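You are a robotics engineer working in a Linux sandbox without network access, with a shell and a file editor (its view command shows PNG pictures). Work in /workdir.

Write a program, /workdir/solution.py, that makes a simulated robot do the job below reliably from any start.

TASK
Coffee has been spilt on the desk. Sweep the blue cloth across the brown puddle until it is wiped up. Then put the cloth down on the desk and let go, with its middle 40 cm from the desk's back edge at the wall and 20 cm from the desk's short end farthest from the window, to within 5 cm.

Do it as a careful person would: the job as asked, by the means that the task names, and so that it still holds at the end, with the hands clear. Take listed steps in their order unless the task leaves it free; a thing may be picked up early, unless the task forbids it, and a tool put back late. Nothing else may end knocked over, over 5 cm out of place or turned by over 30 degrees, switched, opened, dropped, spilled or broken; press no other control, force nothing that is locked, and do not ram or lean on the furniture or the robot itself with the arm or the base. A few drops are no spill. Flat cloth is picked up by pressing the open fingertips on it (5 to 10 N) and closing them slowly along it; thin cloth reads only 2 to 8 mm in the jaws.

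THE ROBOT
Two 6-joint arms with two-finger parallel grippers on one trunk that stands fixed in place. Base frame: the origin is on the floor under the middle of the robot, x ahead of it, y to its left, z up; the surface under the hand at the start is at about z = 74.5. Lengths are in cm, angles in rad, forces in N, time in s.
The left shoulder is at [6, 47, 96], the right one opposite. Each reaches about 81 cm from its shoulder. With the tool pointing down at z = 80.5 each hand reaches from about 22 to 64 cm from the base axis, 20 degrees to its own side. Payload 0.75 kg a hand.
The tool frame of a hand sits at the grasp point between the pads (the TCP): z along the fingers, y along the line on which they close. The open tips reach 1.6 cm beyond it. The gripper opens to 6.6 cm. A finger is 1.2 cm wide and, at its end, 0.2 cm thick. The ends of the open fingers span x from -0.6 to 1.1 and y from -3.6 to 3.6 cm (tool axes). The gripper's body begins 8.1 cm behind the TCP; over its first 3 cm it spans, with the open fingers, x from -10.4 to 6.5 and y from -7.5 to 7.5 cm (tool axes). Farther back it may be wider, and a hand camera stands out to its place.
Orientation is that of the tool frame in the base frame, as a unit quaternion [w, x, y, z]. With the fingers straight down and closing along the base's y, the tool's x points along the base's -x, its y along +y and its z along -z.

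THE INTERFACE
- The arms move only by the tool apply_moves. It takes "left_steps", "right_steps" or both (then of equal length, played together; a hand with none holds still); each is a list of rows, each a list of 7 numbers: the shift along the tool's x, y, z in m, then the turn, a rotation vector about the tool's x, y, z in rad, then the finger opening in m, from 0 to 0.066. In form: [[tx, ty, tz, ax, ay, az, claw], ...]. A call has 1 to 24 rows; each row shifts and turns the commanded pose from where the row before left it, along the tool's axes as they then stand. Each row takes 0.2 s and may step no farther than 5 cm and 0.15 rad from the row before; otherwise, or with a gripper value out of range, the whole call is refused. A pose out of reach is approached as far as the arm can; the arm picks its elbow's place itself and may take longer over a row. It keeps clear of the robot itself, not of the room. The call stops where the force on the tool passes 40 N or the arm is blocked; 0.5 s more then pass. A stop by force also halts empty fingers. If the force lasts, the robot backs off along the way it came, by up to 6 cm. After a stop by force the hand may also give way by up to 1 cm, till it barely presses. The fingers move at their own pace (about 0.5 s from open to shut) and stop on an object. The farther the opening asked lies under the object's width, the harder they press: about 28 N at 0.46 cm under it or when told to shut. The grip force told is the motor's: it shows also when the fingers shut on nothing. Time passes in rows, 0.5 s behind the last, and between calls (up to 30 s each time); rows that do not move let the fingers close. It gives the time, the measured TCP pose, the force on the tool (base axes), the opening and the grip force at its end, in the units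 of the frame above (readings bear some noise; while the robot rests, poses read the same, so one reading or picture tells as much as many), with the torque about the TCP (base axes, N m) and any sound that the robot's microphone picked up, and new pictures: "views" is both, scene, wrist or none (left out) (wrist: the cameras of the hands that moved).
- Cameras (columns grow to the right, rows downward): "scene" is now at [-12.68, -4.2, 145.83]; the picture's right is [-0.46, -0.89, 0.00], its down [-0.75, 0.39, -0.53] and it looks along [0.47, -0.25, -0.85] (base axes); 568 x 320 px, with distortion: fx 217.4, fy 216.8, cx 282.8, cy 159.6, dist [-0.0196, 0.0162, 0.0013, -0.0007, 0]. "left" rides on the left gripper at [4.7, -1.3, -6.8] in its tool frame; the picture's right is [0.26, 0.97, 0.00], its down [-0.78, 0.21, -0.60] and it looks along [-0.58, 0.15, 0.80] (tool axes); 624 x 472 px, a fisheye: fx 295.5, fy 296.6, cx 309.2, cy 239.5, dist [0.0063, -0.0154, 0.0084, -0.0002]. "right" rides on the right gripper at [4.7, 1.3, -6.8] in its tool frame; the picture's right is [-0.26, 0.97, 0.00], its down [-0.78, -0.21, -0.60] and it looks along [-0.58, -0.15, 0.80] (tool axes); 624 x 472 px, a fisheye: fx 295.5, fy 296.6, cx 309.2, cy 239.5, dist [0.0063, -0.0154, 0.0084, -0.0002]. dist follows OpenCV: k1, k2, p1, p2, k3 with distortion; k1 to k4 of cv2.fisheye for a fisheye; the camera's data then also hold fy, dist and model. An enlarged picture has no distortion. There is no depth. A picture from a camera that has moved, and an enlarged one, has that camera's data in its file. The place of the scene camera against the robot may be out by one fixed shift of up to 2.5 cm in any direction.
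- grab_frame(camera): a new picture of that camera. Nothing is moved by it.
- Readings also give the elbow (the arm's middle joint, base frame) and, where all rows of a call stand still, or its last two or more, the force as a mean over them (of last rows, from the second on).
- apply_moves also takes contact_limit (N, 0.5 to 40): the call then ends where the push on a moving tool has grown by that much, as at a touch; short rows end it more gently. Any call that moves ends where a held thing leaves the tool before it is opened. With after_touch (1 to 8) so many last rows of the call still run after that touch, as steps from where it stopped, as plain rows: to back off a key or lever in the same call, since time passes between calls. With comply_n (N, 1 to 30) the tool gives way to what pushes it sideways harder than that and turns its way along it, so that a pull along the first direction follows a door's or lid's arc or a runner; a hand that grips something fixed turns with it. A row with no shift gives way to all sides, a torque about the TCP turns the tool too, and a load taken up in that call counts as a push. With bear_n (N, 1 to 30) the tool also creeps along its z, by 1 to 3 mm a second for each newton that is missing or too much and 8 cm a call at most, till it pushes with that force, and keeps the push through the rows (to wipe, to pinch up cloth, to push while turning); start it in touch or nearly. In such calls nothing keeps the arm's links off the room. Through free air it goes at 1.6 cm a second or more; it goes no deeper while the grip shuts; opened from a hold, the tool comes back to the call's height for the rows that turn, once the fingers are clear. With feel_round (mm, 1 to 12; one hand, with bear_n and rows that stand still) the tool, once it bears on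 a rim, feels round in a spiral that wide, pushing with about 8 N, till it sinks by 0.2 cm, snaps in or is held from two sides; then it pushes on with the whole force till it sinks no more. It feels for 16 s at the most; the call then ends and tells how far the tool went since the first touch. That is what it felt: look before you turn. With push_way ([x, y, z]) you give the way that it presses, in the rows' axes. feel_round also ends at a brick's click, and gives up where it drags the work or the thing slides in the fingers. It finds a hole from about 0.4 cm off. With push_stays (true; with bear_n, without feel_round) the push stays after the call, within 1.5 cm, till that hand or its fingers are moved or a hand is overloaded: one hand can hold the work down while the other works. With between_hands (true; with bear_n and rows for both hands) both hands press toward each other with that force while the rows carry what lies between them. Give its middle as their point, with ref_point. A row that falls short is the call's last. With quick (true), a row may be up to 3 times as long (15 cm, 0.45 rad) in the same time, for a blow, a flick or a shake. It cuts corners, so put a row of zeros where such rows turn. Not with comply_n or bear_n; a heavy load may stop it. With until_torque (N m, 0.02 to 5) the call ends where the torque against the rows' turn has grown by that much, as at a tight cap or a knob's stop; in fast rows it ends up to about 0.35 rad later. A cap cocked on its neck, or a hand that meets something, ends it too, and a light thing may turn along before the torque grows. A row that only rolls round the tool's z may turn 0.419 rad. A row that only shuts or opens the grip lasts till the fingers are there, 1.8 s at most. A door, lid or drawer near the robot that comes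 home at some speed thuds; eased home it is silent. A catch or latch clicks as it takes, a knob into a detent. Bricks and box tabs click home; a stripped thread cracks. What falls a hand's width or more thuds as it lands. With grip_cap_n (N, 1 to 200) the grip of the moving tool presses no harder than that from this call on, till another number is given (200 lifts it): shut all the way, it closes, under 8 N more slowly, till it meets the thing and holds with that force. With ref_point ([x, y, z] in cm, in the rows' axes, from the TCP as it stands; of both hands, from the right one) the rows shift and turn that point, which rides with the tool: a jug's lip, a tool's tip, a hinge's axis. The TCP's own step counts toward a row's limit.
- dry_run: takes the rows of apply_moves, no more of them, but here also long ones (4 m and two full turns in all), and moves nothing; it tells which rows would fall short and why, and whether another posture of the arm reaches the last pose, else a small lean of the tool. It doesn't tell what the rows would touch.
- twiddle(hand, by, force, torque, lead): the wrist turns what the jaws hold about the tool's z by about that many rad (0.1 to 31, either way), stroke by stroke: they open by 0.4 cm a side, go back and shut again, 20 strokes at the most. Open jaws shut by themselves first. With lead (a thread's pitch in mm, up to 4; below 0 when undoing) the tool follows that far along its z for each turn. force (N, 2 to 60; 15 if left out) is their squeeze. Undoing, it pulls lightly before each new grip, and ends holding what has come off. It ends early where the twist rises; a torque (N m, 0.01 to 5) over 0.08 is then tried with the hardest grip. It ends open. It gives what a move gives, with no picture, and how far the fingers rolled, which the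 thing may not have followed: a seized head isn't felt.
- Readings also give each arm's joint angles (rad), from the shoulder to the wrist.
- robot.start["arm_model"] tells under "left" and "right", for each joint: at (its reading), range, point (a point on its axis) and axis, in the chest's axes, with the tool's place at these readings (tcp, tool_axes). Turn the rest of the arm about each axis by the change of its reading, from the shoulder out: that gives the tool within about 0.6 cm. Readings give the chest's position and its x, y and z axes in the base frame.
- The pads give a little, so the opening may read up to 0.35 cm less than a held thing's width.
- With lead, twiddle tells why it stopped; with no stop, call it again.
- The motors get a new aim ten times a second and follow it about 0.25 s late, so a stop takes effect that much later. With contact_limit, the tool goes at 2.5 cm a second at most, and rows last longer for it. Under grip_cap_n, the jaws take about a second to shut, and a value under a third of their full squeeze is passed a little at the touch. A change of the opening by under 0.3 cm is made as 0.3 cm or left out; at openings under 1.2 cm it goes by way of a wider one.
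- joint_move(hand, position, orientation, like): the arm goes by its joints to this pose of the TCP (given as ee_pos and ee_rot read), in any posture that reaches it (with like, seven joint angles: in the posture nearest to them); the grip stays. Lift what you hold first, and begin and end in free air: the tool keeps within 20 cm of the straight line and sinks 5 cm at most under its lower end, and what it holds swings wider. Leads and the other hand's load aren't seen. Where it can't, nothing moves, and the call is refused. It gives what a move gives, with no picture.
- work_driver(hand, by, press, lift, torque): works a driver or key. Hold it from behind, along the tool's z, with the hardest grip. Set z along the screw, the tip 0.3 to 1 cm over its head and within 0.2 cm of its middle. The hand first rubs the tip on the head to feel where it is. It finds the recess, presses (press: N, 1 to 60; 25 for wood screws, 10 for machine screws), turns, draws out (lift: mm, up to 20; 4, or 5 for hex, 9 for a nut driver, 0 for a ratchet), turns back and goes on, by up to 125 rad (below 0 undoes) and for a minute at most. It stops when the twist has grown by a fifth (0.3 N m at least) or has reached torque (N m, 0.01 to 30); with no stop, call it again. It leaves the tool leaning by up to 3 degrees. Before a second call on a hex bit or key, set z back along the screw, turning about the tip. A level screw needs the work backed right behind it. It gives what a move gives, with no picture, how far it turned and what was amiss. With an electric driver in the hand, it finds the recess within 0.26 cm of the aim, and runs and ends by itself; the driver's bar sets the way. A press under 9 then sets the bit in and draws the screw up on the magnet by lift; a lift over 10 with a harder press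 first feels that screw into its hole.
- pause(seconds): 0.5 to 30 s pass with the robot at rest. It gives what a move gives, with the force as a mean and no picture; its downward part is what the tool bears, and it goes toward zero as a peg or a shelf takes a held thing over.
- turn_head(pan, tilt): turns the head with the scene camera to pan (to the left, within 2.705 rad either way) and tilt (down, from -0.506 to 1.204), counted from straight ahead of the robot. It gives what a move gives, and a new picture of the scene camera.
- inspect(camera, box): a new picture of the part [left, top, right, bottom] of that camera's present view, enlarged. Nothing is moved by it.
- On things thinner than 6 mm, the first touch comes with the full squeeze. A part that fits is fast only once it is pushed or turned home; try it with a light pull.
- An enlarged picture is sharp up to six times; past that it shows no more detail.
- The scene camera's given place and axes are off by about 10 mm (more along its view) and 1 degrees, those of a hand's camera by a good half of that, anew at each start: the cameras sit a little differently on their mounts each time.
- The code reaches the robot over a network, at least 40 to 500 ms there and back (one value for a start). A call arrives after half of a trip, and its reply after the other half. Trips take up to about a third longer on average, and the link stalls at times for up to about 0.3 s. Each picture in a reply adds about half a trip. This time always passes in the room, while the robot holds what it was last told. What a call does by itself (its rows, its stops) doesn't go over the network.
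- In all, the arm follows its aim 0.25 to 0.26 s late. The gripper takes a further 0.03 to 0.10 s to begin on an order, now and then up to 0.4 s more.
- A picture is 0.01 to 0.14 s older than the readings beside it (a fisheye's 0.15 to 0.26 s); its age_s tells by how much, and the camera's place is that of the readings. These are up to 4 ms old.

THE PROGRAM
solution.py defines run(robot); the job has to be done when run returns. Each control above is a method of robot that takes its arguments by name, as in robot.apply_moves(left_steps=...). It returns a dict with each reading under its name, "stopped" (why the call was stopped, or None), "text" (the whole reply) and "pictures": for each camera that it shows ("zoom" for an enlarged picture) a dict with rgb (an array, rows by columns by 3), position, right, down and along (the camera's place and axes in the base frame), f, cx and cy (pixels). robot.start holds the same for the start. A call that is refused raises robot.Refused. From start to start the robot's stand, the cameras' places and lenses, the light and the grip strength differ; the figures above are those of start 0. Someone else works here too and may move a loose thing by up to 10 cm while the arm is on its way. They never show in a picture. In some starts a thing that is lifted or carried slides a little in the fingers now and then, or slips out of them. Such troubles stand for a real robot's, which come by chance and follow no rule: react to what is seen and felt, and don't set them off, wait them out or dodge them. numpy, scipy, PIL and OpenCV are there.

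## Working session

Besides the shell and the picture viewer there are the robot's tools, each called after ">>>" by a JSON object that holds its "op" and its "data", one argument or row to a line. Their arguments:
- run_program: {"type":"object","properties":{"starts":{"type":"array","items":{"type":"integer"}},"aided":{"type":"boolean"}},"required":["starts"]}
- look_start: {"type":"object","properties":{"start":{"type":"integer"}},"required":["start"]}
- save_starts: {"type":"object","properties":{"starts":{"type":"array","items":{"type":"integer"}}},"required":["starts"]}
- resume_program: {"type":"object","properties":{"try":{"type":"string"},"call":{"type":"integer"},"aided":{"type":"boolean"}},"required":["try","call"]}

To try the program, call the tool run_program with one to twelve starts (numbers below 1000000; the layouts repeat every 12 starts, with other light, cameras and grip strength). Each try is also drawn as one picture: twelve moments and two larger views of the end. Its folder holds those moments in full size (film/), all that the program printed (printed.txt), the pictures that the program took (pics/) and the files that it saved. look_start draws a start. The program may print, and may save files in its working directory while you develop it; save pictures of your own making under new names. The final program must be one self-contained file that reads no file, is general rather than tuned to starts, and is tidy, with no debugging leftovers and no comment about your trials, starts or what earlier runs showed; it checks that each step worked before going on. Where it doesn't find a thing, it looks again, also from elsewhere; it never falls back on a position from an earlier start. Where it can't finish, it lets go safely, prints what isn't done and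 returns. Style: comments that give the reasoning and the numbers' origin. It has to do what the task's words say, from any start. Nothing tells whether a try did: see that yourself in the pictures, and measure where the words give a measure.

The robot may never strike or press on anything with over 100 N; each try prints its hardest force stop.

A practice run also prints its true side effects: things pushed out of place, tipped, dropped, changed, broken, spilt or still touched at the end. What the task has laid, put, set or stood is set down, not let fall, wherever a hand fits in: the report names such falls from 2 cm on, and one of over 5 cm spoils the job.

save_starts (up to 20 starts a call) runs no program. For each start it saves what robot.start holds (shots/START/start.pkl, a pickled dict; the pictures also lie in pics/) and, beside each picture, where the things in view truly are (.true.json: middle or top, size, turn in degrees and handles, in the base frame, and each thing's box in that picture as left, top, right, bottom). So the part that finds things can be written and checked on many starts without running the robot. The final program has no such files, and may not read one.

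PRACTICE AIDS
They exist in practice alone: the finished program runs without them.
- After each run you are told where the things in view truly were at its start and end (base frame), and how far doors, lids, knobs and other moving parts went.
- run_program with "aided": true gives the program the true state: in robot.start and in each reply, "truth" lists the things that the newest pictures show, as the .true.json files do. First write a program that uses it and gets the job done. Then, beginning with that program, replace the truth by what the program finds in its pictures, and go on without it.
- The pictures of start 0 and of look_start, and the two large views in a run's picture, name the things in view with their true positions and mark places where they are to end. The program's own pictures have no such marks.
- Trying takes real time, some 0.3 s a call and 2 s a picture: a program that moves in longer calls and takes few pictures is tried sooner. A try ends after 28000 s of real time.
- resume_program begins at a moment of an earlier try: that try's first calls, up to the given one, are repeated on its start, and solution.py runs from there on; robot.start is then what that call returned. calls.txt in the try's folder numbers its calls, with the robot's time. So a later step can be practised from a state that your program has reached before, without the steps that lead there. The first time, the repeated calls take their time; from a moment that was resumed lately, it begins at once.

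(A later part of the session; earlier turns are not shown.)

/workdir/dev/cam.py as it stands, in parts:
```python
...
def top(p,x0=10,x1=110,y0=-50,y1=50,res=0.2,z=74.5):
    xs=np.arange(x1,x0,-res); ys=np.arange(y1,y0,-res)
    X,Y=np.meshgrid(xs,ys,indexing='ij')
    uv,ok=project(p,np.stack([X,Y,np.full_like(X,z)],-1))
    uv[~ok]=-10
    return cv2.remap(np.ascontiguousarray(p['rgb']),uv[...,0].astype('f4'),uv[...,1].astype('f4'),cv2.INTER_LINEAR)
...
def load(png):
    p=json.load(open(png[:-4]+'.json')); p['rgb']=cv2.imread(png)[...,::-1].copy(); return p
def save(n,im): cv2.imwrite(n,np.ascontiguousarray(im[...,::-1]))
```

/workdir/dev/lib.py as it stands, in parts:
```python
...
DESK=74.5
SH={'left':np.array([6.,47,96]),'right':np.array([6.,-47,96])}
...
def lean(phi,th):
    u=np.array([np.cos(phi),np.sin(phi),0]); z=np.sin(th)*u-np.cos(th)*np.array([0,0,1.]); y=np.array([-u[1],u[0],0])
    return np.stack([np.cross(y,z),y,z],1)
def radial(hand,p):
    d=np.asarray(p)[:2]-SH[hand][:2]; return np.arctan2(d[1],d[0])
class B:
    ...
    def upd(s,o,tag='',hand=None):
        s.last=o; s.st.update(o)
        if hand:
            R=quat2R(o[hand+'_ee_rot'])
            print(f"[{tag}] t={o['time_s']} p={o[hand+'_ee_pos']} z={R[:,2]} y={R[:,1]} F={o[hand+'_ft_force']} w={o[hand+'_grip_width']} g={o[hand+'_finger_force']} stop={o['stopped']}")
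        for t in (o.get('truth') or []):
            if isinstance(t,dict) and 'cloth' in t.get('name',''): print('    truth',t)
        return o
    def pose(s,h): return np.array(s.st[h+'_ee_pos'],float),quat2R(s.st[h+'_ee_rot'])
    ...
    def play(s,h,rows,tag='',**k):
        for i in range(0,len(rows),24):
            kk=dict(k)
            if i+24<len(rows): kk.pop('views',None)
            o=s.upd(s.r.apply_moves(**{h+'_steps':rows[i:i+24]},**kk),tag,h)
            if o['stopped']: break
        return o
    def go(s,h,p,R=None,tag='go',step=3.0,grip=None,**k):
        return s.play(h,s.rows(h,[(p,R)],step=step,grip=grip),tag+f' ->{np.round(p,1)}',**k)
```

>>> {"op": "run_program", "data": {
  "starts": [1],
  "aided": true
}}

```text
start 1: the program ran to its end; ended at 40 s after 14 calls; force stops 0; side effects: rag is still touched; picture: runs/003_start1/film.png
truly, at the start (base frame, cm): cleaning cloth middle [40.3, 14.8, 74.6], its own corners [[28.4, 22.9, 74.6], [32.0, 3.5, 74.6], [51.5, 7.0, 74.6], [48.0, 26.4, 74.6]], 100% lying open; desk end top [60.0, -3.5, 74.5], turned -90.0 degrees; paint brush middle [27.0, -31.0, 75.3], turned -82.0 degrees; lid middle [37.5, -39.0, 85.3], turned -80.0 degrees; pliers middle [49.7, -26.7, 75.3], turned -28.0 degrees; alcohol bottle middle [37.5, -39.0, 80.1], turned -80.0 degrees
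truly, at the end (base frame, cm): cleaning cloth middle [40.8, 15.1, 88.1], its own corners [[41.2, 18.7, 82.4], [39.0, 13.2, 79.5], [42.7, 10.5, 82.9], [42.2, 15.6, 83.9]], 20% lying open; desk end top [60.0, -3.5, 74.5], turned -90.0 degrees; lid middle [37.5, -39.0, 85.3], turned -80.0 degrees; alcohol bottle middle [37.5, -39.0, 80.1], turned -80.0 degrees; glass beaker middle [33.0, -49.5, 80.0], turned -90.0 degrees; spare power valve middle [28.0, -58.0, 81.7], turned -90.0 degrees; valve tester switch middle [41.4, -60.0, 82.3], turned to -12.0 degrees (shut -12.0, open 12.0); paint brush middle [27.0, -31.0, 75.3], turned -82.0 degrees; spare rectifier valve middle [28.0, -64.0, 81.5], turned -90.0 degrees; valve type knob middle [41.1, -68.0, 82.9], turned to -0.0 degrees (shut -50.0, open 100.0); steel parts dish middle [51.0, -46.0, 76.6], turned -90.0 degrees; pliers middle [49.7, -26.7, 75.3], turned -28.0 degrees; valve rack middle [26.5, -70.0, 75.6], turned -90.0 degrees; spare preamp valve middle [28.5, -75.5, 79.8], turned -90.0 degrees; glass fuse middle [23.7, -74.0, 77.9], turned -90.0 degrees; valve tester middle [47.0, -70.5, 78.2], turned -90.0 degrees
truly, parts that move: valve tester switch turns from -12 (shut) to 12 (open) degrees: -12 at the start, -12 to -12 on the way, -12 at the end; valve type knob turns from -50 (shut) to 100 (open) degrees: -0 at the start, -0 to -0 on the way, -0 at the end
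6], [51.2, 1.2, 74.6], [49.7, 7.7, 74.6]], 'lies_open': 0.53}
time_s: 32.2
left_ee_pos: [44.93, -1.65, 78.3]
left_ee_rot: [0.19, 0.424, 0.881, -0.092]
left_ft_force: [-11.6, 14.8, 4.6]
left_torque: [0.2, 0.35, 0.03]
left_grip_width: 0.19
left_finger_force: 33.2
left_joint angles: [0.895, 0.902, 0.0, 1.133, 0.002, 0.681, -0.003]
left_elbow: [23.0, 25.72, 109.9]
right_ee_pos: [30.21, -42.19, 104.61]
right_ee_rot: [-0.005, 0.0, 1.0, 0.005]
right_ft_force: [-0.5, -0.6, -1.5]
right_torque: [0.08, -0.07, 0.03]
right_grip_width: 6.59
right_finger_force: 0.0
right_joint angles: [0.187, -0.363, 0.0, 1.986, 0.012, 1.527, 0.185]
right_elbow: [0.99, -47.9, 126.2]
left joints allow a turn about the tool's z of: [2.967, -2.967]
chest position: [-0.01, 0.0, 96.0]
chest axes: [[1.0, 0.0, 0.0], [0.0, 1.0, 0.0], [0.0, 0.0, 1.0]]
head pan, tilt: [0.0, 0.801]
[go ->[41.1 14.2 77.6]] t=35.7 p=[40.74, 13.59, 76.18] z=[-0. -0. -1.] y=[ 0.69  0.73 -0.01] F=[11.0, -11.8, -6.9] w=0.19 g=32.7 stop=None
    truth {'name': 'cleaning cloth', 'centre': [40.3, 12.2, 74.8], 'corners': [[49.7, 15.4, 74.6], [31.8, 23.1, 74.6], [30.8, 3.4, 74.6], [50.1, 4.4, 75.0]], 'top_z': 76.0, 'own_corners': [[31.8, 23.1, 74.6], [30.8, 3.4, 74.6], [50.1, 4.4, 75.0], [49.7, 15.4, 74.6]], 'lies_open': 0.82}
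[go ->[41.1 14.2 96.2]] t=39.6 p=[41.1, 14.66, 95.49] z=[-0.02  0.02 -1.  ] y=[0.68 0.73 0.  ] F=[0.2, -0.2, -8.6] w=0.19 g=32.9 stop=None
    truth {'name': 'cleaning cloth', 'centre': [40.7, 15.2, 88.0], 'corners': [[46.2, 16.4, 88.4], [35.8, 19.6, 85.5], [35.5, 13.0, 84.4], [45.3, 10.6, 86.7]], 'top_z': 94.6, 'own_corners': [[40.6, 19.3, 82.3], [39.0, 13.5, 79.3], [42.6, 10.7, 82.7], [42.2, 15.8, 83.8]], 'lies_open': 0.2}
time_s: 39.6
left_ee_pos: [41.1, 14.66, 95.49]
left_ee_rot: [-0.011, 0.368, 0.93, 0.007]
left_ft_force: [0.2, -0.2, -8.6]
left_torque: [-0.34, -0.22, -0.01]
left_grip_width: 0.19
left_finger_force: 32.9
left_joint angles: [0.747, 0.457, 0.0, 1.274, -0.005, 1.433, -0.009]
left_elbow: [19.7, 34.39, 120.29]
right_ee_pos: [30.21, -42.19, 104.6]
right_ee_rot: [-0.005, 0.0, 1.0, 0.005]
right_ft_force: [-0.7, -0.2, 0.5]
right_torque: [0.06, -0.05, 0.01]
right_grip_width: 6.59
right_finger_force: 0.0
right_joint angles: [0.187, -0.363, 0.0, 1.986, 0.012, 1.527, 0.185]
right_elbow: [0.99, -47.9, 126.2]
left joints allow a turn about the tool's z of: [2.967, -2.967]
chest position: [-0.01, 0.0, 96.0]
chest axes: [[1.0, 0.0, 0.0], [0.0, 1.0, 0.0], [0.0, 0.0, 1.0]]
head pan, tilt: [0.0, 0.801]
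```

```bash
cd /workdir; grep -E '^\[|truth' runs/003_start1/printed.txt | cut -c1-330; ls runs/003_start1 runs/003_start1/pics; cat runs/003_start1/calls.txt | cut -c1-200
```

```text
[{'name': 'cleaning cloth', 'centre': [40.3, 14.8, 74.6], 'corners': [[51.5, 7.0, 74.6], [48.0, 26.4, 74.6], [28.4, 22.9, 74.6], [32.0, 3.5, 74.6]], 'top_z': 74.7, 'own_corners': [[28.4, 22.9, 74.6], [32.0, 3.5, 74.6], [51.5, 7.0, 74.6], [48.0, 26.4, 74.6]], 'lies_open': 1.0}, {'name': 'desk end', 'top': [60.0, -3.5, 74.5], 'siz
[go ->[ 30 -42 105]] t=3.1 p=[30.42, -42.01, 104.61] z=[-0.01  0.01 -1.  ] y=[-0.    1.    0.01] F=[12.5, 4.1, 3.5] w=6.59 g=0.1 stop=None
    truth {'name': 'cleaning cloth', 'centre': [40.3, 14.8, 74.6], 'corners': [[51.5, 7.0, 74.6], [48.0, 26.4, 74.6], [28.4, 22.9, 74.6], [32.0, 3.5, 74.6]], 'top_z': 74.7, 'own_corners': [[28.4, 22.9, 74.6], [32.0, 3.5, 74.6], [51.5, 7.0, 74.6], [48.0, 26.4, 74.6]], 'lies_open': 1.0}
[go ->[ 30  42 105]] t=5.2 p=[30.22, 41.66, 104.74] z=[-0. -0. -1.] y=[-0.  1. -0.] F=[10.6, -4.2, 3.6] w=6.59 g=0.0 stop=None
    truth {'name': 'cleaning cloth', 'centre': [40.3, 14.8, 74.6], 'corners': [[51.5, 7.0, 74.6], [48.0, 26.4, 74.6], [28.4, 22.9, 74.6], [32.0, 3.5, 74.6]], 'top_z': 74.7, 'own_corners': [[28.4, 22.9, 74.6], [32.0, 3.5, 74.6], [51.5, 7.0, 74.6], [48.0, 26.4, 74.6]], 'lies_open': 1.0}
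    truth {'name': 'cleaning cloth', 'centre': [40.3, 14.8, 74.6], 'corners': [[51.5, 7.0, 74.6], [48.0, 26.4, 74.6], [28.4, 22.9, 74.6], [32.0, 3.5, 74.6]], 'top_z': 74.7, 'own_corners': [[28.4, 22.9, 74.6], [32.0, 3.5, 74.6], [51.5, 7.0, 74.6], [48.0, 26.4, 74.6]], 'lies_open': 1.0}
[go ->[40.3 14.8 86. ]] t=10.0 p=[39.9, 15.45, 86.8] z=[ 0.01  0.   -1.  ] y=[0.68 0.73 0.01] F=[-11.5, 10.2, -0.4] w=6.59 g=0.1 stop=None
    truth {'name': 'cleaning cloth', 'centre': [40.3, 14.8, 74.6], 'corners': [[51.5, 7.0, 74.6], [48.0, 26.4, 74.6], [28.4, 22.9, 74.6], [32.0, 3.5, 74.6]], 'top_z': 74.7, 'own_corners': [[28.4, 22.9, 74.6], [32.0, 3.5, 74.6], [51.5, 7.0, 74.6], [48.0, 26.4, 74.6]], 'lies_open': 1.0}
[still] t=11.8 p=[40.12, 15.27, 86.76] z=[ 0.01  0.   -1.  ] y=[0.68 0.73 0.01] F=[-7.7, 8.1, 0.1] w=6.59 g=0.1 stop=None
    truth {'name': 'cleaning cloth', 'centre': [40.3, 14.8, 74.6], 'corners': [[51.5, 7.0, 74.6], [48.0, 26.4, 74.6], [28.4, 22.9, 74.6], [32.0, 3.5, 74.6]], 'top_z': 74.7, 'own_corners': [[28.4, 22.9, 74.6], [32.0, 3.5, 74.6], [51.5, 7.0, 74.6], [48.0, 26.4, 74.6]], 'lies_open': 1.0}
[still] t=13.2 p=[40.12, 15.26, 86.76] z=[ 0.01  0.   -1.  ] y=[0.68 0.73 0.01] F=[-6.8, 7.0, 0.3] w=6.59 g=0.1 stop=None
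    truth {'name': 'cleaning cloth', 'centre': [40.3, 14.8, 74.6], 'corners': [[51.5, 7.0, 74.6], [48.0, 26.4, 74.6], [28.4, 22.9, 74.6], [32.0, 3.5, 74.6]], 'top_z': 74.7, 'own_corners': [[28.4, 22.9, 74.6], [32.0, 3.5, 74.6], [51.5, 7.0, 74.6], [48.0, 26.4, 74.6]], 'lies_open': 1.0}
[go ->[40.3 14.8 78.5]] t=14.7 p=[40.52, 14.61, 78.8] z=[ 0.01 -0.   -1.  ] y=[0.69 0.73 0.  ] F=[1.6, -0.6, 4.7] w=6.59 g=0.0 stop=None
    truth {'name': 'cleaning cloth', 'centre': [40.3, 14.8, 74.6], 'corners': [[51.5, 7.0, 74.6], [48.0, 26.4, 74.6], [28.4, 22.9, 74.6], [32.0, 3.5, 74.6]], 'top_z': 74.7, 'own_corners': [[28.4, 22.9, 74.6], [32.0, 3.5, 74.6], [51.5, 7.0, 74.6], [48.0, 26.4, 74.6]], 'lies_open': 1.0}
[go ->[40.3 14.8 73. ]] t=17.0 p=[40.6, 14.47, 76.18] z=[ 0.01 -0.01 -1.  ] y=[0.68 0.73 0.  ] F=[0.2, -2.6, 1.5] w=6.59 g=0.1 stop=stopped in row 7 (left hand): the force on the tool changed by as much as was asked; the commanded pose now lies on the row's line, as far along as the tool got
    truth {'name': 'cleaning cloth', 'centre': [40.4, 14.7, 74.6], 'corners': [[51.5, 6.8, 74.6], [48.1, 26.3, 74.6], [28.6, 22.9, 74.6], [32.0, 3.5, 74.6]], 'top_z': 74.7, 'own_corners': [[28.6, 22.9, 74.6], [32.0, 3.5, 74.6], [51.5, 6.8, 74.6], [48.1, 26.3, 74.6]], 'lies_open': 1.0}
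[bear] t=19.4 p=[40.89, 14.21, 76.17] z=[ 0.03 -0.02 -1.  ] y=[0.68 0.73 0.  ] F=[-3.3, 3.4, 14.3] w=6.59 g=0.0 stop=None
    truth {'name': 'cleaning cloth', 'centre': [40.6, 14.5, 74.6], 'corners': [[51.7, 6.5, 74.6], [48.5, 25.9, 74.6], [28.9, 22.9, 74.6], [32.1, 3.4, 74.6]], 'top_z': 74.7, 'own_corners': [[28.9, 22.9, 74.6], [32.1, 3.4, 74.6], [51.7, 6.5, 74.6], [48.5, 25.9, 74.6]], 'lies_open': 1.0}
[pinch] t=27.2 p=[41.11, 14.21, 76.15] z=[ 0.03 -0.02 -1.  ] y=[0.68 0.73 0.  ] F=[5.9, -4.5, 12.1] w=0.19 g=33.0 stop=None
    truth {'name': 'cleaning cloth', 'centre': [39.9, 13.3, 74.8], 'corners': [[51.1, 5.9, 74.6], [46.8, 23.4, 74.6], [28.6, 21.9, 74.6], [31.9, 2.6, 74.6]], 'top_z': 76.6, 'own_corners': [[28.6, 21.9, 74.6], [31.9, 2.6, 74.6], [51.1, 5.9, 74.6], [46.8, 23.4, 74.6]], 'lies_open': 0.92}
[go ->[41.1 14.2 77.6]] t=28.6 p=[40.69, 14.49, 76.14] z=[ 0.01 -0.01 -1.  ] y=[0.68 0.73 0.  ] F=[4.1, -2.4, -3.2] w=0.19 g=33.8 stop=None
    truth {'name': 'cleaning cloth', 'centre': [39.6, 13.5, 74.8], 'corners': [[51.1, 6.7, 74.6], [46.9, 23.2, 74.6], [28.0, 21.9, 74.6], [31.9, 2.5, 74.6]], 'top_z': 77.0, 'own_corners': [[28.0, 21.9, 74.6], [31.9, 2.5, 74.6], [51.1, 6.7, 74.6], [46.9, 23.2, 74.6]], 'lies_open': 0.93}
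[go ->[45.  -2.  77.6]] t=32.2 p=[44.93, -1.65, 78.3] z=[ 0.26 -0.32 -0.91] y=[ 0.78  0.62 -0.  ] F=[-11.6, 14.8, 4.6] w=0.19 g=33.2 stop=None
    truth {'name': 'cleaning cloth', 'centre': [43.7, 0.7, 75.5], 'corners': [[53.6, -1.8, 75.8], [49.7, 7.7, 74.6], [37.9, 10.2, 74.6], [33.8, -4.9, 75.1]], 'top_z': 78.0, 'own_corners': [[37.9, 10.2, 74.6], [32.3, -2.1, 74.6], [51.2, 1.2, 74.6], [49.7, 7.7, 74.6]], 'lies_open': 0.53}
[go ->[41.1 14.2 77.6]] t=35.7 p=[40.74, 13.59, 76.18] z=[-0. -0. -1.] y=[ 0.69  0.73 -0.01] F=[11.0, -11.8, -6.9] w=0.19 g=32.7 stop=None
    truth {'name': 'cleaning cloth', 'centre': [40.3, 12.2, 74.8], 'corners': [[49.7, 15.4, 74.6], [31.8, 23.1, 74.6], [30.8, 3.4, 74.6], [50.1, 4.4, 75.0]], 'top_z': 76.0, 'own_corners': [[31.8, 23.1, 74.6], [30.8, 3.4, 74.6], [50.1, 4.4, 75.0], [49.7, 15.4, 74.6]], 'lies_open': 0.82}
[go ->[41.1 14.2 96.2]] t=39.6 p=[41.1, 14.66, 95.49] z=[-0.02  0.02 -1.  ] y=[0.68 0.73 0.  ] F=[0.2, -0.2, -8.6] w=0.19 g=32.9 stop=None
    truth {'name': 'cleaning cloth', 'centre': [40.7, 15.2, 88.0], 'corners': [[46.2, 16.4, 88.4], [35.8, 19.6, 85.5], [35.5, 13.0, 84.4], [45.3, 10.6, 86.7]], 'top_z': 94.6, 'own_corners': [[40.6, 19.3, 82.3], [39.0, 13.5, 79.3], [42.6, 10.7, 82.7], [42.2, 15.8, 83.8]], 'lies_open': 0.2}
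runs/003_start1:
calls.txt
film
film.png
pics
printed.txt
solution.py

runs/003_start1/pics:
000_left.json
000_left.png
000_right.json
000_right.png
000_scene.json
000_scene.png
004_scene.json
004_scene.png
005_left.json
005_left.png
005_scene.json
005_scene.png
009_left.json
009_left.png
009_scene.json
009_scene.png
011_left.json
011_left.png
011_scene.json
011_scene.png
012_left.json
012_left.png
012_scene.json
012_scene.png
013_left.json
013_left.png
013_scene.json
013_scene.png
014_left.json
014_left.png
014_scene.json
014_scene.png
015_left.json
015_left.png
015_scene.json
015_scene.png
1 3.1 s apply_moves
2 5.2 s apply_moves
3 6.5 s turn_head
4 10.0 s apply_moves
5 11.8 s apply_moves
6 13.2 s apply_moves
7 14.7 s apply_moves
8 17.0 s apply_moves
9 19.4 s apply_moves
10 27.2 s apply_moves
11 28.6 s apply_moves
12 32.2 s apply_moves
13 35.7 s apply_moves
14 39.6 s apply_moves
```

View /workdir/runs/003_start1/film.png

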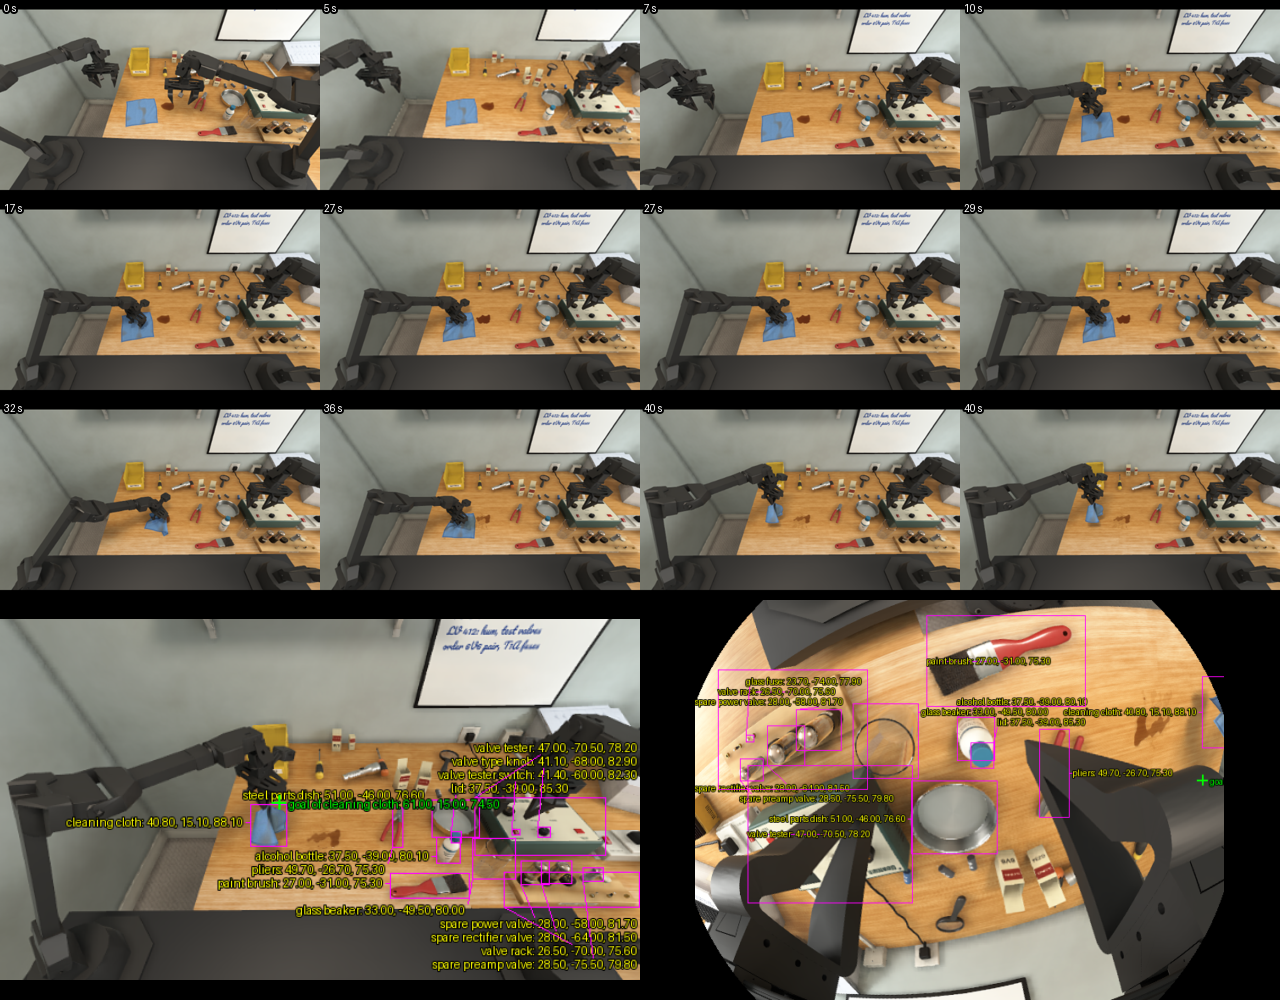

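```bash
cd /workdir/dev; cat > mont.py <<'E'
import sys,cv2,numpy as np
out=sys.argv[1]; n=int(sys.argv[2]); sc=float(sys.argv[3])
ims=[]
for f in sys.argv[4:]:
    m=cv2.imread(f); m=cv2.resize(m,None,fx=sc,fy=sc,interpolation=cv2.INTER_AREA if sc<1 else cv2.INTER_CUBIC); cv2.putText(m,'/'.join(f.split('/')[-3:]).replace('/pics','')[-32:],(4,14),0,.45,(0,255,0),1); ims.append(m)
H=max(m.shape[0] for m in ims); W=max(m.shape[1] for m in ims)
ims=[cv2.copyMakeBorder(m,0,H-m.shape[0],0,W-m.shape[1],0) for m in ims]
while len(ims)%n: ims.append(np.zeros_like(ims[0]))
cv2.imwrite(out,np.vstack([np.hstack(ims[i:i+n]) for i in range(0,len(ims),n)]))
E
R=../runs/003_start1/pics; python3 mont.py m.png 3 0.9 $R/005_left.png $R/009_left.png $R/011_left.png $R/013_left.png $R/014_left.png $R/015_left.png; python3 -c "
from cam import *
k=dict(x0=20,x1=70,y0=-20,y1=35,res=0.1)
save('top.png',np.hstack([top(load('$R/%03d_scene.png'%i),**k) for i in (4,13,15)]))
"
```

```text
(no output)
```

View /workdir/dev/m.png

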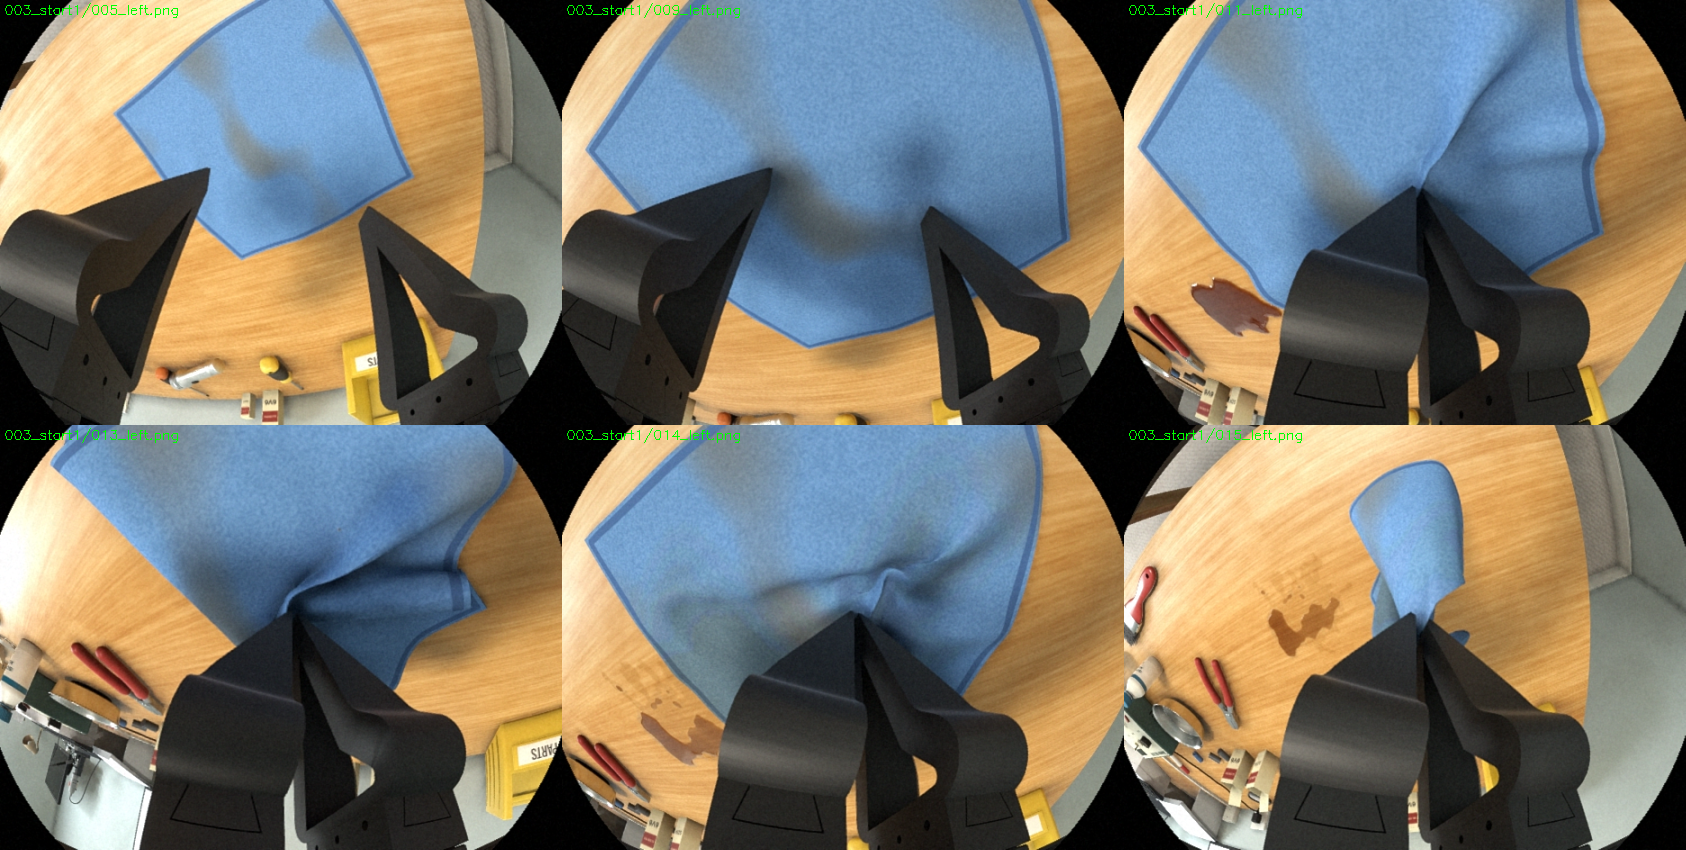

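View /workdir/dev/top.png

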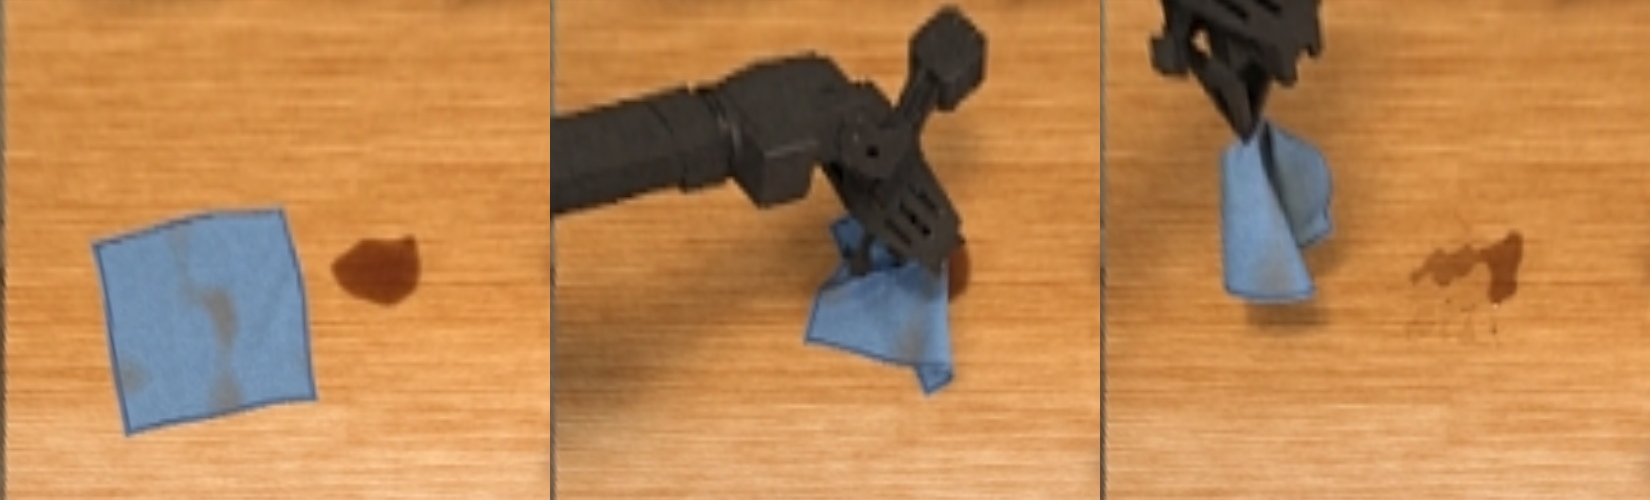

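```bash
cd /workdir; cat >> dev/lib.py <<'E'
def project(p, P):
    P=np.asarray(P,float); d=P-np.asarray(p['position'])
    x=d@np.asarray(p['right']); y=d@np.asarray(p['down']); z=d@np.asarray(p['along'])
    return np.stack([p['cx']+p['f']*x/z,p['cy']+p.get('fy',p['f'])*y/z],-1)
def zoom(b,pic,c,half):
    uv=project(pic,[[c[0]+i*half,c[1]+j*half,DESK] for i in (-1,1) for j in (-1,1)])
    box=[*uv.min(0),*uv.max(0)]
    return b.r.inspect(camera='scene',box=[int(v) for v in box])
def tilt_for(h,p,reach=57):
    d=np.linalg.norm(np.asarray(p)[:2]-SH[h][:2]); return float(np.arcsin(np.clip((d-reach)/21.6,0,np.sin(np.radians(40)))))
def tippose(h,p,th=None):
    R=lean(radial(h,p),tilt_for(h,p) if th is None else th)
    return np.asarray(p,float)-1.6*R[:,2],R
def tip(b,h):
    p,R=b.pose(h); return p+1.6*R[:,2]
def down(b,h): return [float(v) for v in b.pose(h)[1].T@[0,0,-1.]]
def pinch(b,h,c,n=7):
    b.go(h,*tippose(h,[c[0],c[1],84]),grip=.066)
    b.go(h,*tippose(h,[c[0],c[1],77]))
    b.go(h,*tippose(h,[c[0],c[1],71.5]),step=.5,contact_limit=4)
    b.play(h,[[0,0,0,0,0,0,.066]]*4+[[0,0,0,0,0,0,float(w)] for w in np.linspace(.062,0,14)]+[[0,0,0,0,0,0,0]]*2,'pinch',bear_n=n,push_way=down(b,h),views='both')
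    b.grip[h]=0
E
cat > dev/e2.py <<'E'
def run(robot):
    b=B(robot)
    c=np.array([t for t in robot.start['truth'] if 'cloth' in t['name']][0]['centre'])
    pud=c+[4.7,-16.8,0]
    b.go('right',[30,-42,105],lean(0,0))
    b.go('left',[30,42,105],lean(0,0))
    pic=b.upd(robot.turn_head(pan=0,tilt=0.8))['pictures']['scene']
    o=zoom(b,pic,pud,16); print(o['text'], {k:v for k,v in o['pictures']['zoom'].items() if k!='rgb'})
    h='right' if c[1]<10 and robot.start['left_ee_pos'][0]<35 else 'left'
    pinch(b,h,c)
    z=tip(b,h)[2]
    def sweep(pts,tag,**k):
        rows=b.rows(h,[tippose(h,[p[0],p[1],tip(b,h)[2]]) for p in pts],step=1.5)
        for i in range(0,len(rows),24):
            b.play(h,rows[i:i+24],tag,bear_n=3,push_way=down(b,h),views='both')
    for rnd in range(3):
        far=pud+([0,-6,0] if h=='right' else [1,-2,0])
        sweep([far],'out')
        ring=[pud+[4*np.sin(a),-4*np.cos(a)*(1 if h=='right' else .5),0] for a in np.linspace(0,2*np.pi,9)]
        if rnd>0: sweep(ring,'ring')
        sweep([c+[0,2,0]],'back')
        zoom(b,pic,pud,16)
    p=tip(b,h)
    b.go(h,*tippose(h,[p[0],p[1],95]),views='both')
    zoom(b,pic,pud,16)
E
cat dev/lib.py dev/e2.py > solution.py
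```

```text
(no output)
```

>>> {"op": "run_program", "data": {
  "starts": [0,3],
  "aided": true
}}

```text
start 0: the program ran to its end; ended at 56 s after 23 calls; force stops 0; side effects: none; picture: runs/004_start0/film.png
truly, at the start (base frame, cm): cleaning cloth middle [35.3, 4.8, 74.6], its own corners [[23.4, 12.9, 74.6], [26.9, -6.5, 74.6], [46.5, -3.0, 74.6], [43.0, 16.4, 74.6]], 100% lying open; desk end top [55.0, -13.5, 74.5], turned -90.0 degrees; pliers middle [44.7, -36.7, 75.3], turned -28.0 degrees; lid middle [32.5, -49.0, 85.3], turned -80.0 degrees; alcohol bottle middle [32.5, -49.0, 80.1], turned -80.0 degrees; paint brush middle [22.0, -41.0, 75.3], turned -82.0 degrees; open valve carton middle [64.4, -41.4, 81.0], turned -79.0 degrees; torch middle [72.0, -27.0, 76.7], turned -69.0 degrees; open valve carton middle [62.4, -49.1, 81.0], turned -104.0 degrees; steel parts dish middle [46.0, -56.0, 76.6], turned -90.0 degrees; glass beaker middle [28.0, -59.5, 80.0], turned -90.0 degrees
truly, at the end (base frame, cm): cleaning cloth middle [36.4, 2.8, 75.0], its own corners [[27.5, -1.9, 74.7], [33.3, -8.2, 74.6], [47.9, 0.6, 75.4], [34.5, 14.3, 74.6]], 69% lying open; desk end top [55.0, -13.5, 74.5], turned -90.0 degrees
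truly, parts that move: valve tester switch turns from -12 (shut) to 12 (open) degrees: -12 at the start, -12 to -12 on the way, -12 at the end; valve type knob turns from -50 (shut) to 100 (open) degrees: -0 at the start, -0 to -0 on the way, -0 at the end
6, 5.54, 76.4] z=[ 0.1   0.16 -0.98] y=[-0.87  0.49 -0.01] F=[-11.0, -23.2, 7.3] w=0.0 g=22.2 stop=None
    truth {'name': 'cleaning cloth', 'centre': [36.4, 3.1, 75.1], 'corners': [[48.0, -2.0, 75.1], [37.9, 14.6, 74.6], [25.6, 2.7, 74.6], [35.8, -5.8, 75.1]], 'top_z': 76.9, 'own_corners': [[25.6, 2.7, 74.6], [33.6, -1.8, 74.6], [48.0, -2.0, 75.1], [37.9, 14.6, 74.6]], 'lies_open': 0.72}
[out] t=43.6 p=[39.61, -16.28, 76.29] z=[ 0.01  0.02 -1.  ] y=[-0.66  0.75  0.01] F=[8.8, 15.9, 7.1] w=0.0 g=22.2 stop=None
    truth {'name': 'cleaning cloth', 'centre': [38.9, -13.5, 75.2], 'corners': [[47.9, -8.6, 76.1], [35.3, -4.2, 74.7], [29.2, -9.8, 74.6], [34.9, -22.1, 75.2]], 'top_z': 77.8, 'own_corners': [[29.2, -9.8, 74.6], [34.3, -18.7, 74.7], [46.1, -7.6, 74.6], [35.3, -4.2, 74.7]], 'lies_open': 0.51}
[ring] t=49.0 p=[38.73, -16.18, 76.25] z=[-0.01 -0.01 -1.  ] y=[-0.69  0.73 -0.  ] F=[-9.3, -4.8, 11.1] w=0.0 g=21.5 stop=None
    truth {'name': 'cleaning cloth', 'centre': [38.7, -13.8, 75.1], 'corners': [[46.5, -5.8, 75.5], [33.8, -4.5, 74.6], [27.0, -17.9, 74.6], [39.5, -22.8, 75.7]], 'top_z': 78.0, 'own_corners': [[27.0, -17.9, 74.6], [38.2, -18.8, 74.6], [46.5, -5.8, 75.5], [33.8, -4.5, 74.6]], 'lies_open': 0.63}
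[ring] t=50.0 p=[39.71, -16.71, 76.25] z=[-0.01 -0.01 -1.  ] y=[-0.67  0.74  0.  ] F=[-7.9, -1.9, 10.9] w=0.0 g=21.8 stop=None
    truth {'name': 'cleaning cloth', 'centre': [39.1, -14.2, 75.2], 'corners': [[46.2, -5.8, 75.8], [33.7, -5.7, 74.6], [27.9, -18.0, 74.6], [40.0, -23.1, 75.5]], 'top_z': 78.2, 'own_corners': [[27.9, -18.0, 74.6], [38.2, -19.0, 74.6], [46.2, -5.8, 75.8], [33.7, -5.7, 74.6]], 'lies_open': 0.59}
[back] t=53.9 p=[36.17, 5.51, 76.39] z=[ 0.1   0.16 -0.98] y=[-0.87  0.49 -0.01] F=[-9.9, -23.1, 8.3] w=0.0 g=21.5 stop=None
    truth {'name': 'cleaning cloth', 'centre': [36.4, 2.8, 75.0], 'corners': [[47.9, 0.6, 75.4], [34.5, 14.2, 74.6], [27.5, -1.9, 74.7], [33.3, -8.2, 74.6]], 'top_z': 77.0, 'own_corners': [[27.5, -1.9, 74.7], [33.3, -8.2, 74.6], [47.9, 0.6, 75.4], [34.5, 14.2, 74.6]], 'lies_open': 0.69}
[go ->[36.2  5.5 96.6]] t=56.0 p=[35.79, 6.02, 95.84] z=[ 0.09  0.16 -0.98] y=[-0.87  0.49 -0.  ] F=[-8.9, -15.3, -1.1] w=0.0 g=21.9 stop=None
    truth {'name': 'cleaning cloth', 'centre': [36.4, 2.8, 75.0], 'corners': [[47.9, 0.6, 75.4], [34.5, 14.3, 74.6], [27.5, -1.9, 74.7], [33.3, -8.2, 74.6]], 'top_z': 77.0, 'own_corners': [[27.5, -1.9, 74.7], [33.3, -8.2, 74.6], [47.9, 0.6, 75.4], [34.5, 14.3, 74.6]], 'lies_open': 0.69}

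start 3: the program ran to its end; ended at 60 s after 21 calls; force stops 0; side effects: none; picture: runs/004_start3/film.png
truly, at the start (base frame, cm): cleaning cloth middle [35.3, 4.8, 74.6], its own corners [[23.4, 12.9, 74.6], [26.9, -6.5, 74.6], [46.5, -3.0, 74.6], [43.0, 16.4, 74.6]], 100% lying open; desk end top [55.0, -13.5, 74.5], turned -90.0 degrees; pliers middle [44.7, -36.7, 75.3], turned -28.0 degrees; lid middle [32.5, -49.0, 85.3], turned -80.0 degrees; alcohol bottle middle [32.5, -49.0, 80.1], turned -80.0 degrees; paint brush middle [22.0, -41.0, 75.3], turned -82.0 degrees; open valve carton middle [64.4, -41.4, 81.0], turned -79.0 degrees; torch middle [72.0, -27.0, 76.7], turned -69.0 degrees; open valve carton middle [62.4, -49.1, 81.0], turned -104.0 degrees; steel parts dish middle [46.0, -56.0, 76.6], turned -90.0 degrees; parts bin middle [81.0, 11.0, 80.7], turned -86.0 degrees; glass beaker middle [28.0, -59.5, 80.0], turned -90.0 degrees; flat screwdriver middle [80.0, -10.0, 76.0], turned 0.0 degrees; old capacitor middle [60.4, -56.0, 75.4], turned -95.0 degrees
truly, at the end (base frame, cm): cleaning cloth middle [36.4, 7.4, 75.0], its own corners [[25.4, 1.5, 74.6], [33.8, -3.1, 74.6], [49.1, 7.3, 74.6], [34.0, 19.2, 74.6]], 76% lying open; desk end top [55.0, -13.5, 74.5], turned -90.0 degrees; lid middle [32.5, -49.0, 85.3], turned -80.0 degrees; alcohol bottle middle [32.5, -49.0, 80.1], turned -80.0 degrees; paint brush middle [22.0, -41.0, 75.3], turned -82.0 degrees; glass beaker middle [28.0, -59.5, 80.0], turned -90.0 degrees; pliers middle [44.7, -36.7, 75.3], turned -28.0 degrees; spare power valve middle [23.0, -68.0, 81.7], turned -90.0 degrees; steel parts dish middle [46.0, -56.0, 76.6], turned -90.0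 degrees; valve tester switch middle [36.4, -70.0, 82.3], turned to -12.0 degrees (shut -12.0, open 12.0); spare rectifier valve middle [23.0, -74.0, 81.5], turned -90.0 degrees; open valve carton middle [62.4, -49.1, 81.0], turned -104.0 degrees; open valve carton middle [64.4, -41.4, 81.0], turned -79.0 degrees; valve type knob middle [36.1, -78.0, 82.9], turned to -0.0 degrees (shut -50.0, open 100.0); old capacitor middle [60.4, -56.0, 75.4], turned -95.0 degrees
truly, parts that move: valve tester switch turns from -12 (shut) to 12 (open) degrees: -12 at the start, -12 to -12 on the way, -12 at the end; valve type knob turns from -50 (shut) to 100 (open) degrees: -0 at the start, -0 to -0 on the way, -0 at the end
 0.66}
[ring] t=43.0 p=[38.82, -14.18, 76.81] z=[ 0.29 -0.54 -0.79] y=[0.88 0.47 0.  ] F=[-2.8, 1.9, 10.1] w=0.0 g=20.6 stop=None
    truth {'name': 'cleaning cloth', 'centre': [39.1, -10.4, 75.0], 'corners': [[51.0, -7.4, 74.6], [37.3, 2.2, 74.6], [26.0, -14.0, 74.6], [36.2, -18.5, 77.1]], 'top_z': 78.1, 'own_corners': [[26.0, -14.0, 74.6], [35.3, -14.7, 74.6], [51.0, -7.4, 74.6], [37.3, 2.2, 74.6]], 'lies_open': 0.76}
[back] t=46.6 p=[35.73, 6.36, 76.39] z=[ 0.01 -0.01 -1.  ] y=[ 0.8   0.59 -0.  ] F=[9.4, -16.9, 4.1] w=0.0 g=20.8 stop=None
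    truth {'name': 'cleaning cloth', 'centre': [36.5, 6.3, 75.0], 'corners': [[49.2, 5.7, 74.6], [34.6, 18.0, 74.6], [25.5, 0.5, 74.6], [33.2, -3.1, 74.6]], 'top_z': 76.9, 'own_corners': [[25.5, 0.5, 74.6], [32.4, -3.3, 74.6], [49.2, 5.7, 74.6], [34.6, 18.0, 74.6]], 'lies_open': 0.75}
[out] t=50.1 p=[40.29, -11.04, 76.81] z=[ 0.29 -0.5  -0.82] y=[ 0.86  0.5  -0.  ] F=[-10.1, 20.9, 6.7] w=0.0 g=20.7 stop=None
    truth {'name': 'cleaning cloth', 'centre': [41.1, -6.6, 75.0], 'corners': [[51.4, -4.1, 75.6], [42.4, 5.3, 74.6], [30.9, -2.6, 75.6], [35.7, -14.0, 74.6]], 'top_z': 78.1, 'own_corners': [[30.9, -2.6, 75.6], [35.7, -14.0, 74.6], [51.1, -4.3, 74.6], [42.4, 5.3, 74.6]], 'lies_open': 0.62}
[ring] t=54.3 p=[38.69, -14.08, 76.79] z=[ 0.29 -0.54 -0.79] y=[0.88 0.48 0.  ] F=[-14.0, 19.7, 14.2] w=0.0 g=20.0 stop=None
    truth {'name': 'cleaning cloth', 'centre': [38.7, -9.8, 75.0], 'corners': [[49.3, -4.5, 74.8], [34.6, 1.5, 74.6], [28.3, -12.3, 75.2], [44.1, -16.2, 74.6]], 'top_z': 77.7, 'own_corners': [[29.0, -8.5, 74.6], [38.0, -17.8, 74.6], [49.3, -4.5, 74.8], [34.6, 1.5, 74.6]], 'lies_open': 0.68}
[back] t=58.0 p=[35.87, 6.43, 76.39] z=[ 0.01 -0.02 -1.  ] y=[ 0.81  0.59 -0.01] F=[2.8, -8.4, 4.4] w=0.0 g=20.9 stop=None
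    truth {'name': 'cleaning cloth', 'centre': [36.5, 6.6, 75.0], 'corners': [[49.3, 6.5, 74.6], [34.1, 18.3, 74.6], [25.5, 0.5, 74.6], [33.9, -3.8, 74.6]], 'top_z': 76.7, 'own_corners': [[25.5, 0.5, 74.6], [33.9, -3.8, 74.6], [49.3, 6.5, 74.6], [34.1, 18.3, 74.6]], 'lies_open': 0.76}
[go ->[35.9  6.4 96.6]] t=60.1 p=[35.88, 7.04, 93.98] z=[-0.04  0.06 -1.  ] y=[0.8  0.59 0.  ] F=[0.0, 2.1, -8.3] w=0.0 g=20.4 stop=None
    truth {'name': 'cleaning cloth', 'centre': [36.4, 7.4, 75.0], 'corners': [[49.1, 7.3, 74.6], [34.0, 19.2, 74.6], [25.4, 1.5, 74.6], [33.8, -3.1, 74.6]], 'top_z': 76.7, 'own_corners': [[25.4, 1.5, 74.6], [33.8, -3.1, 74.6], [49.1, 7.3, 74.6], [34.0, 19.2, 74.6]], 'lies_open': 0.76}
```

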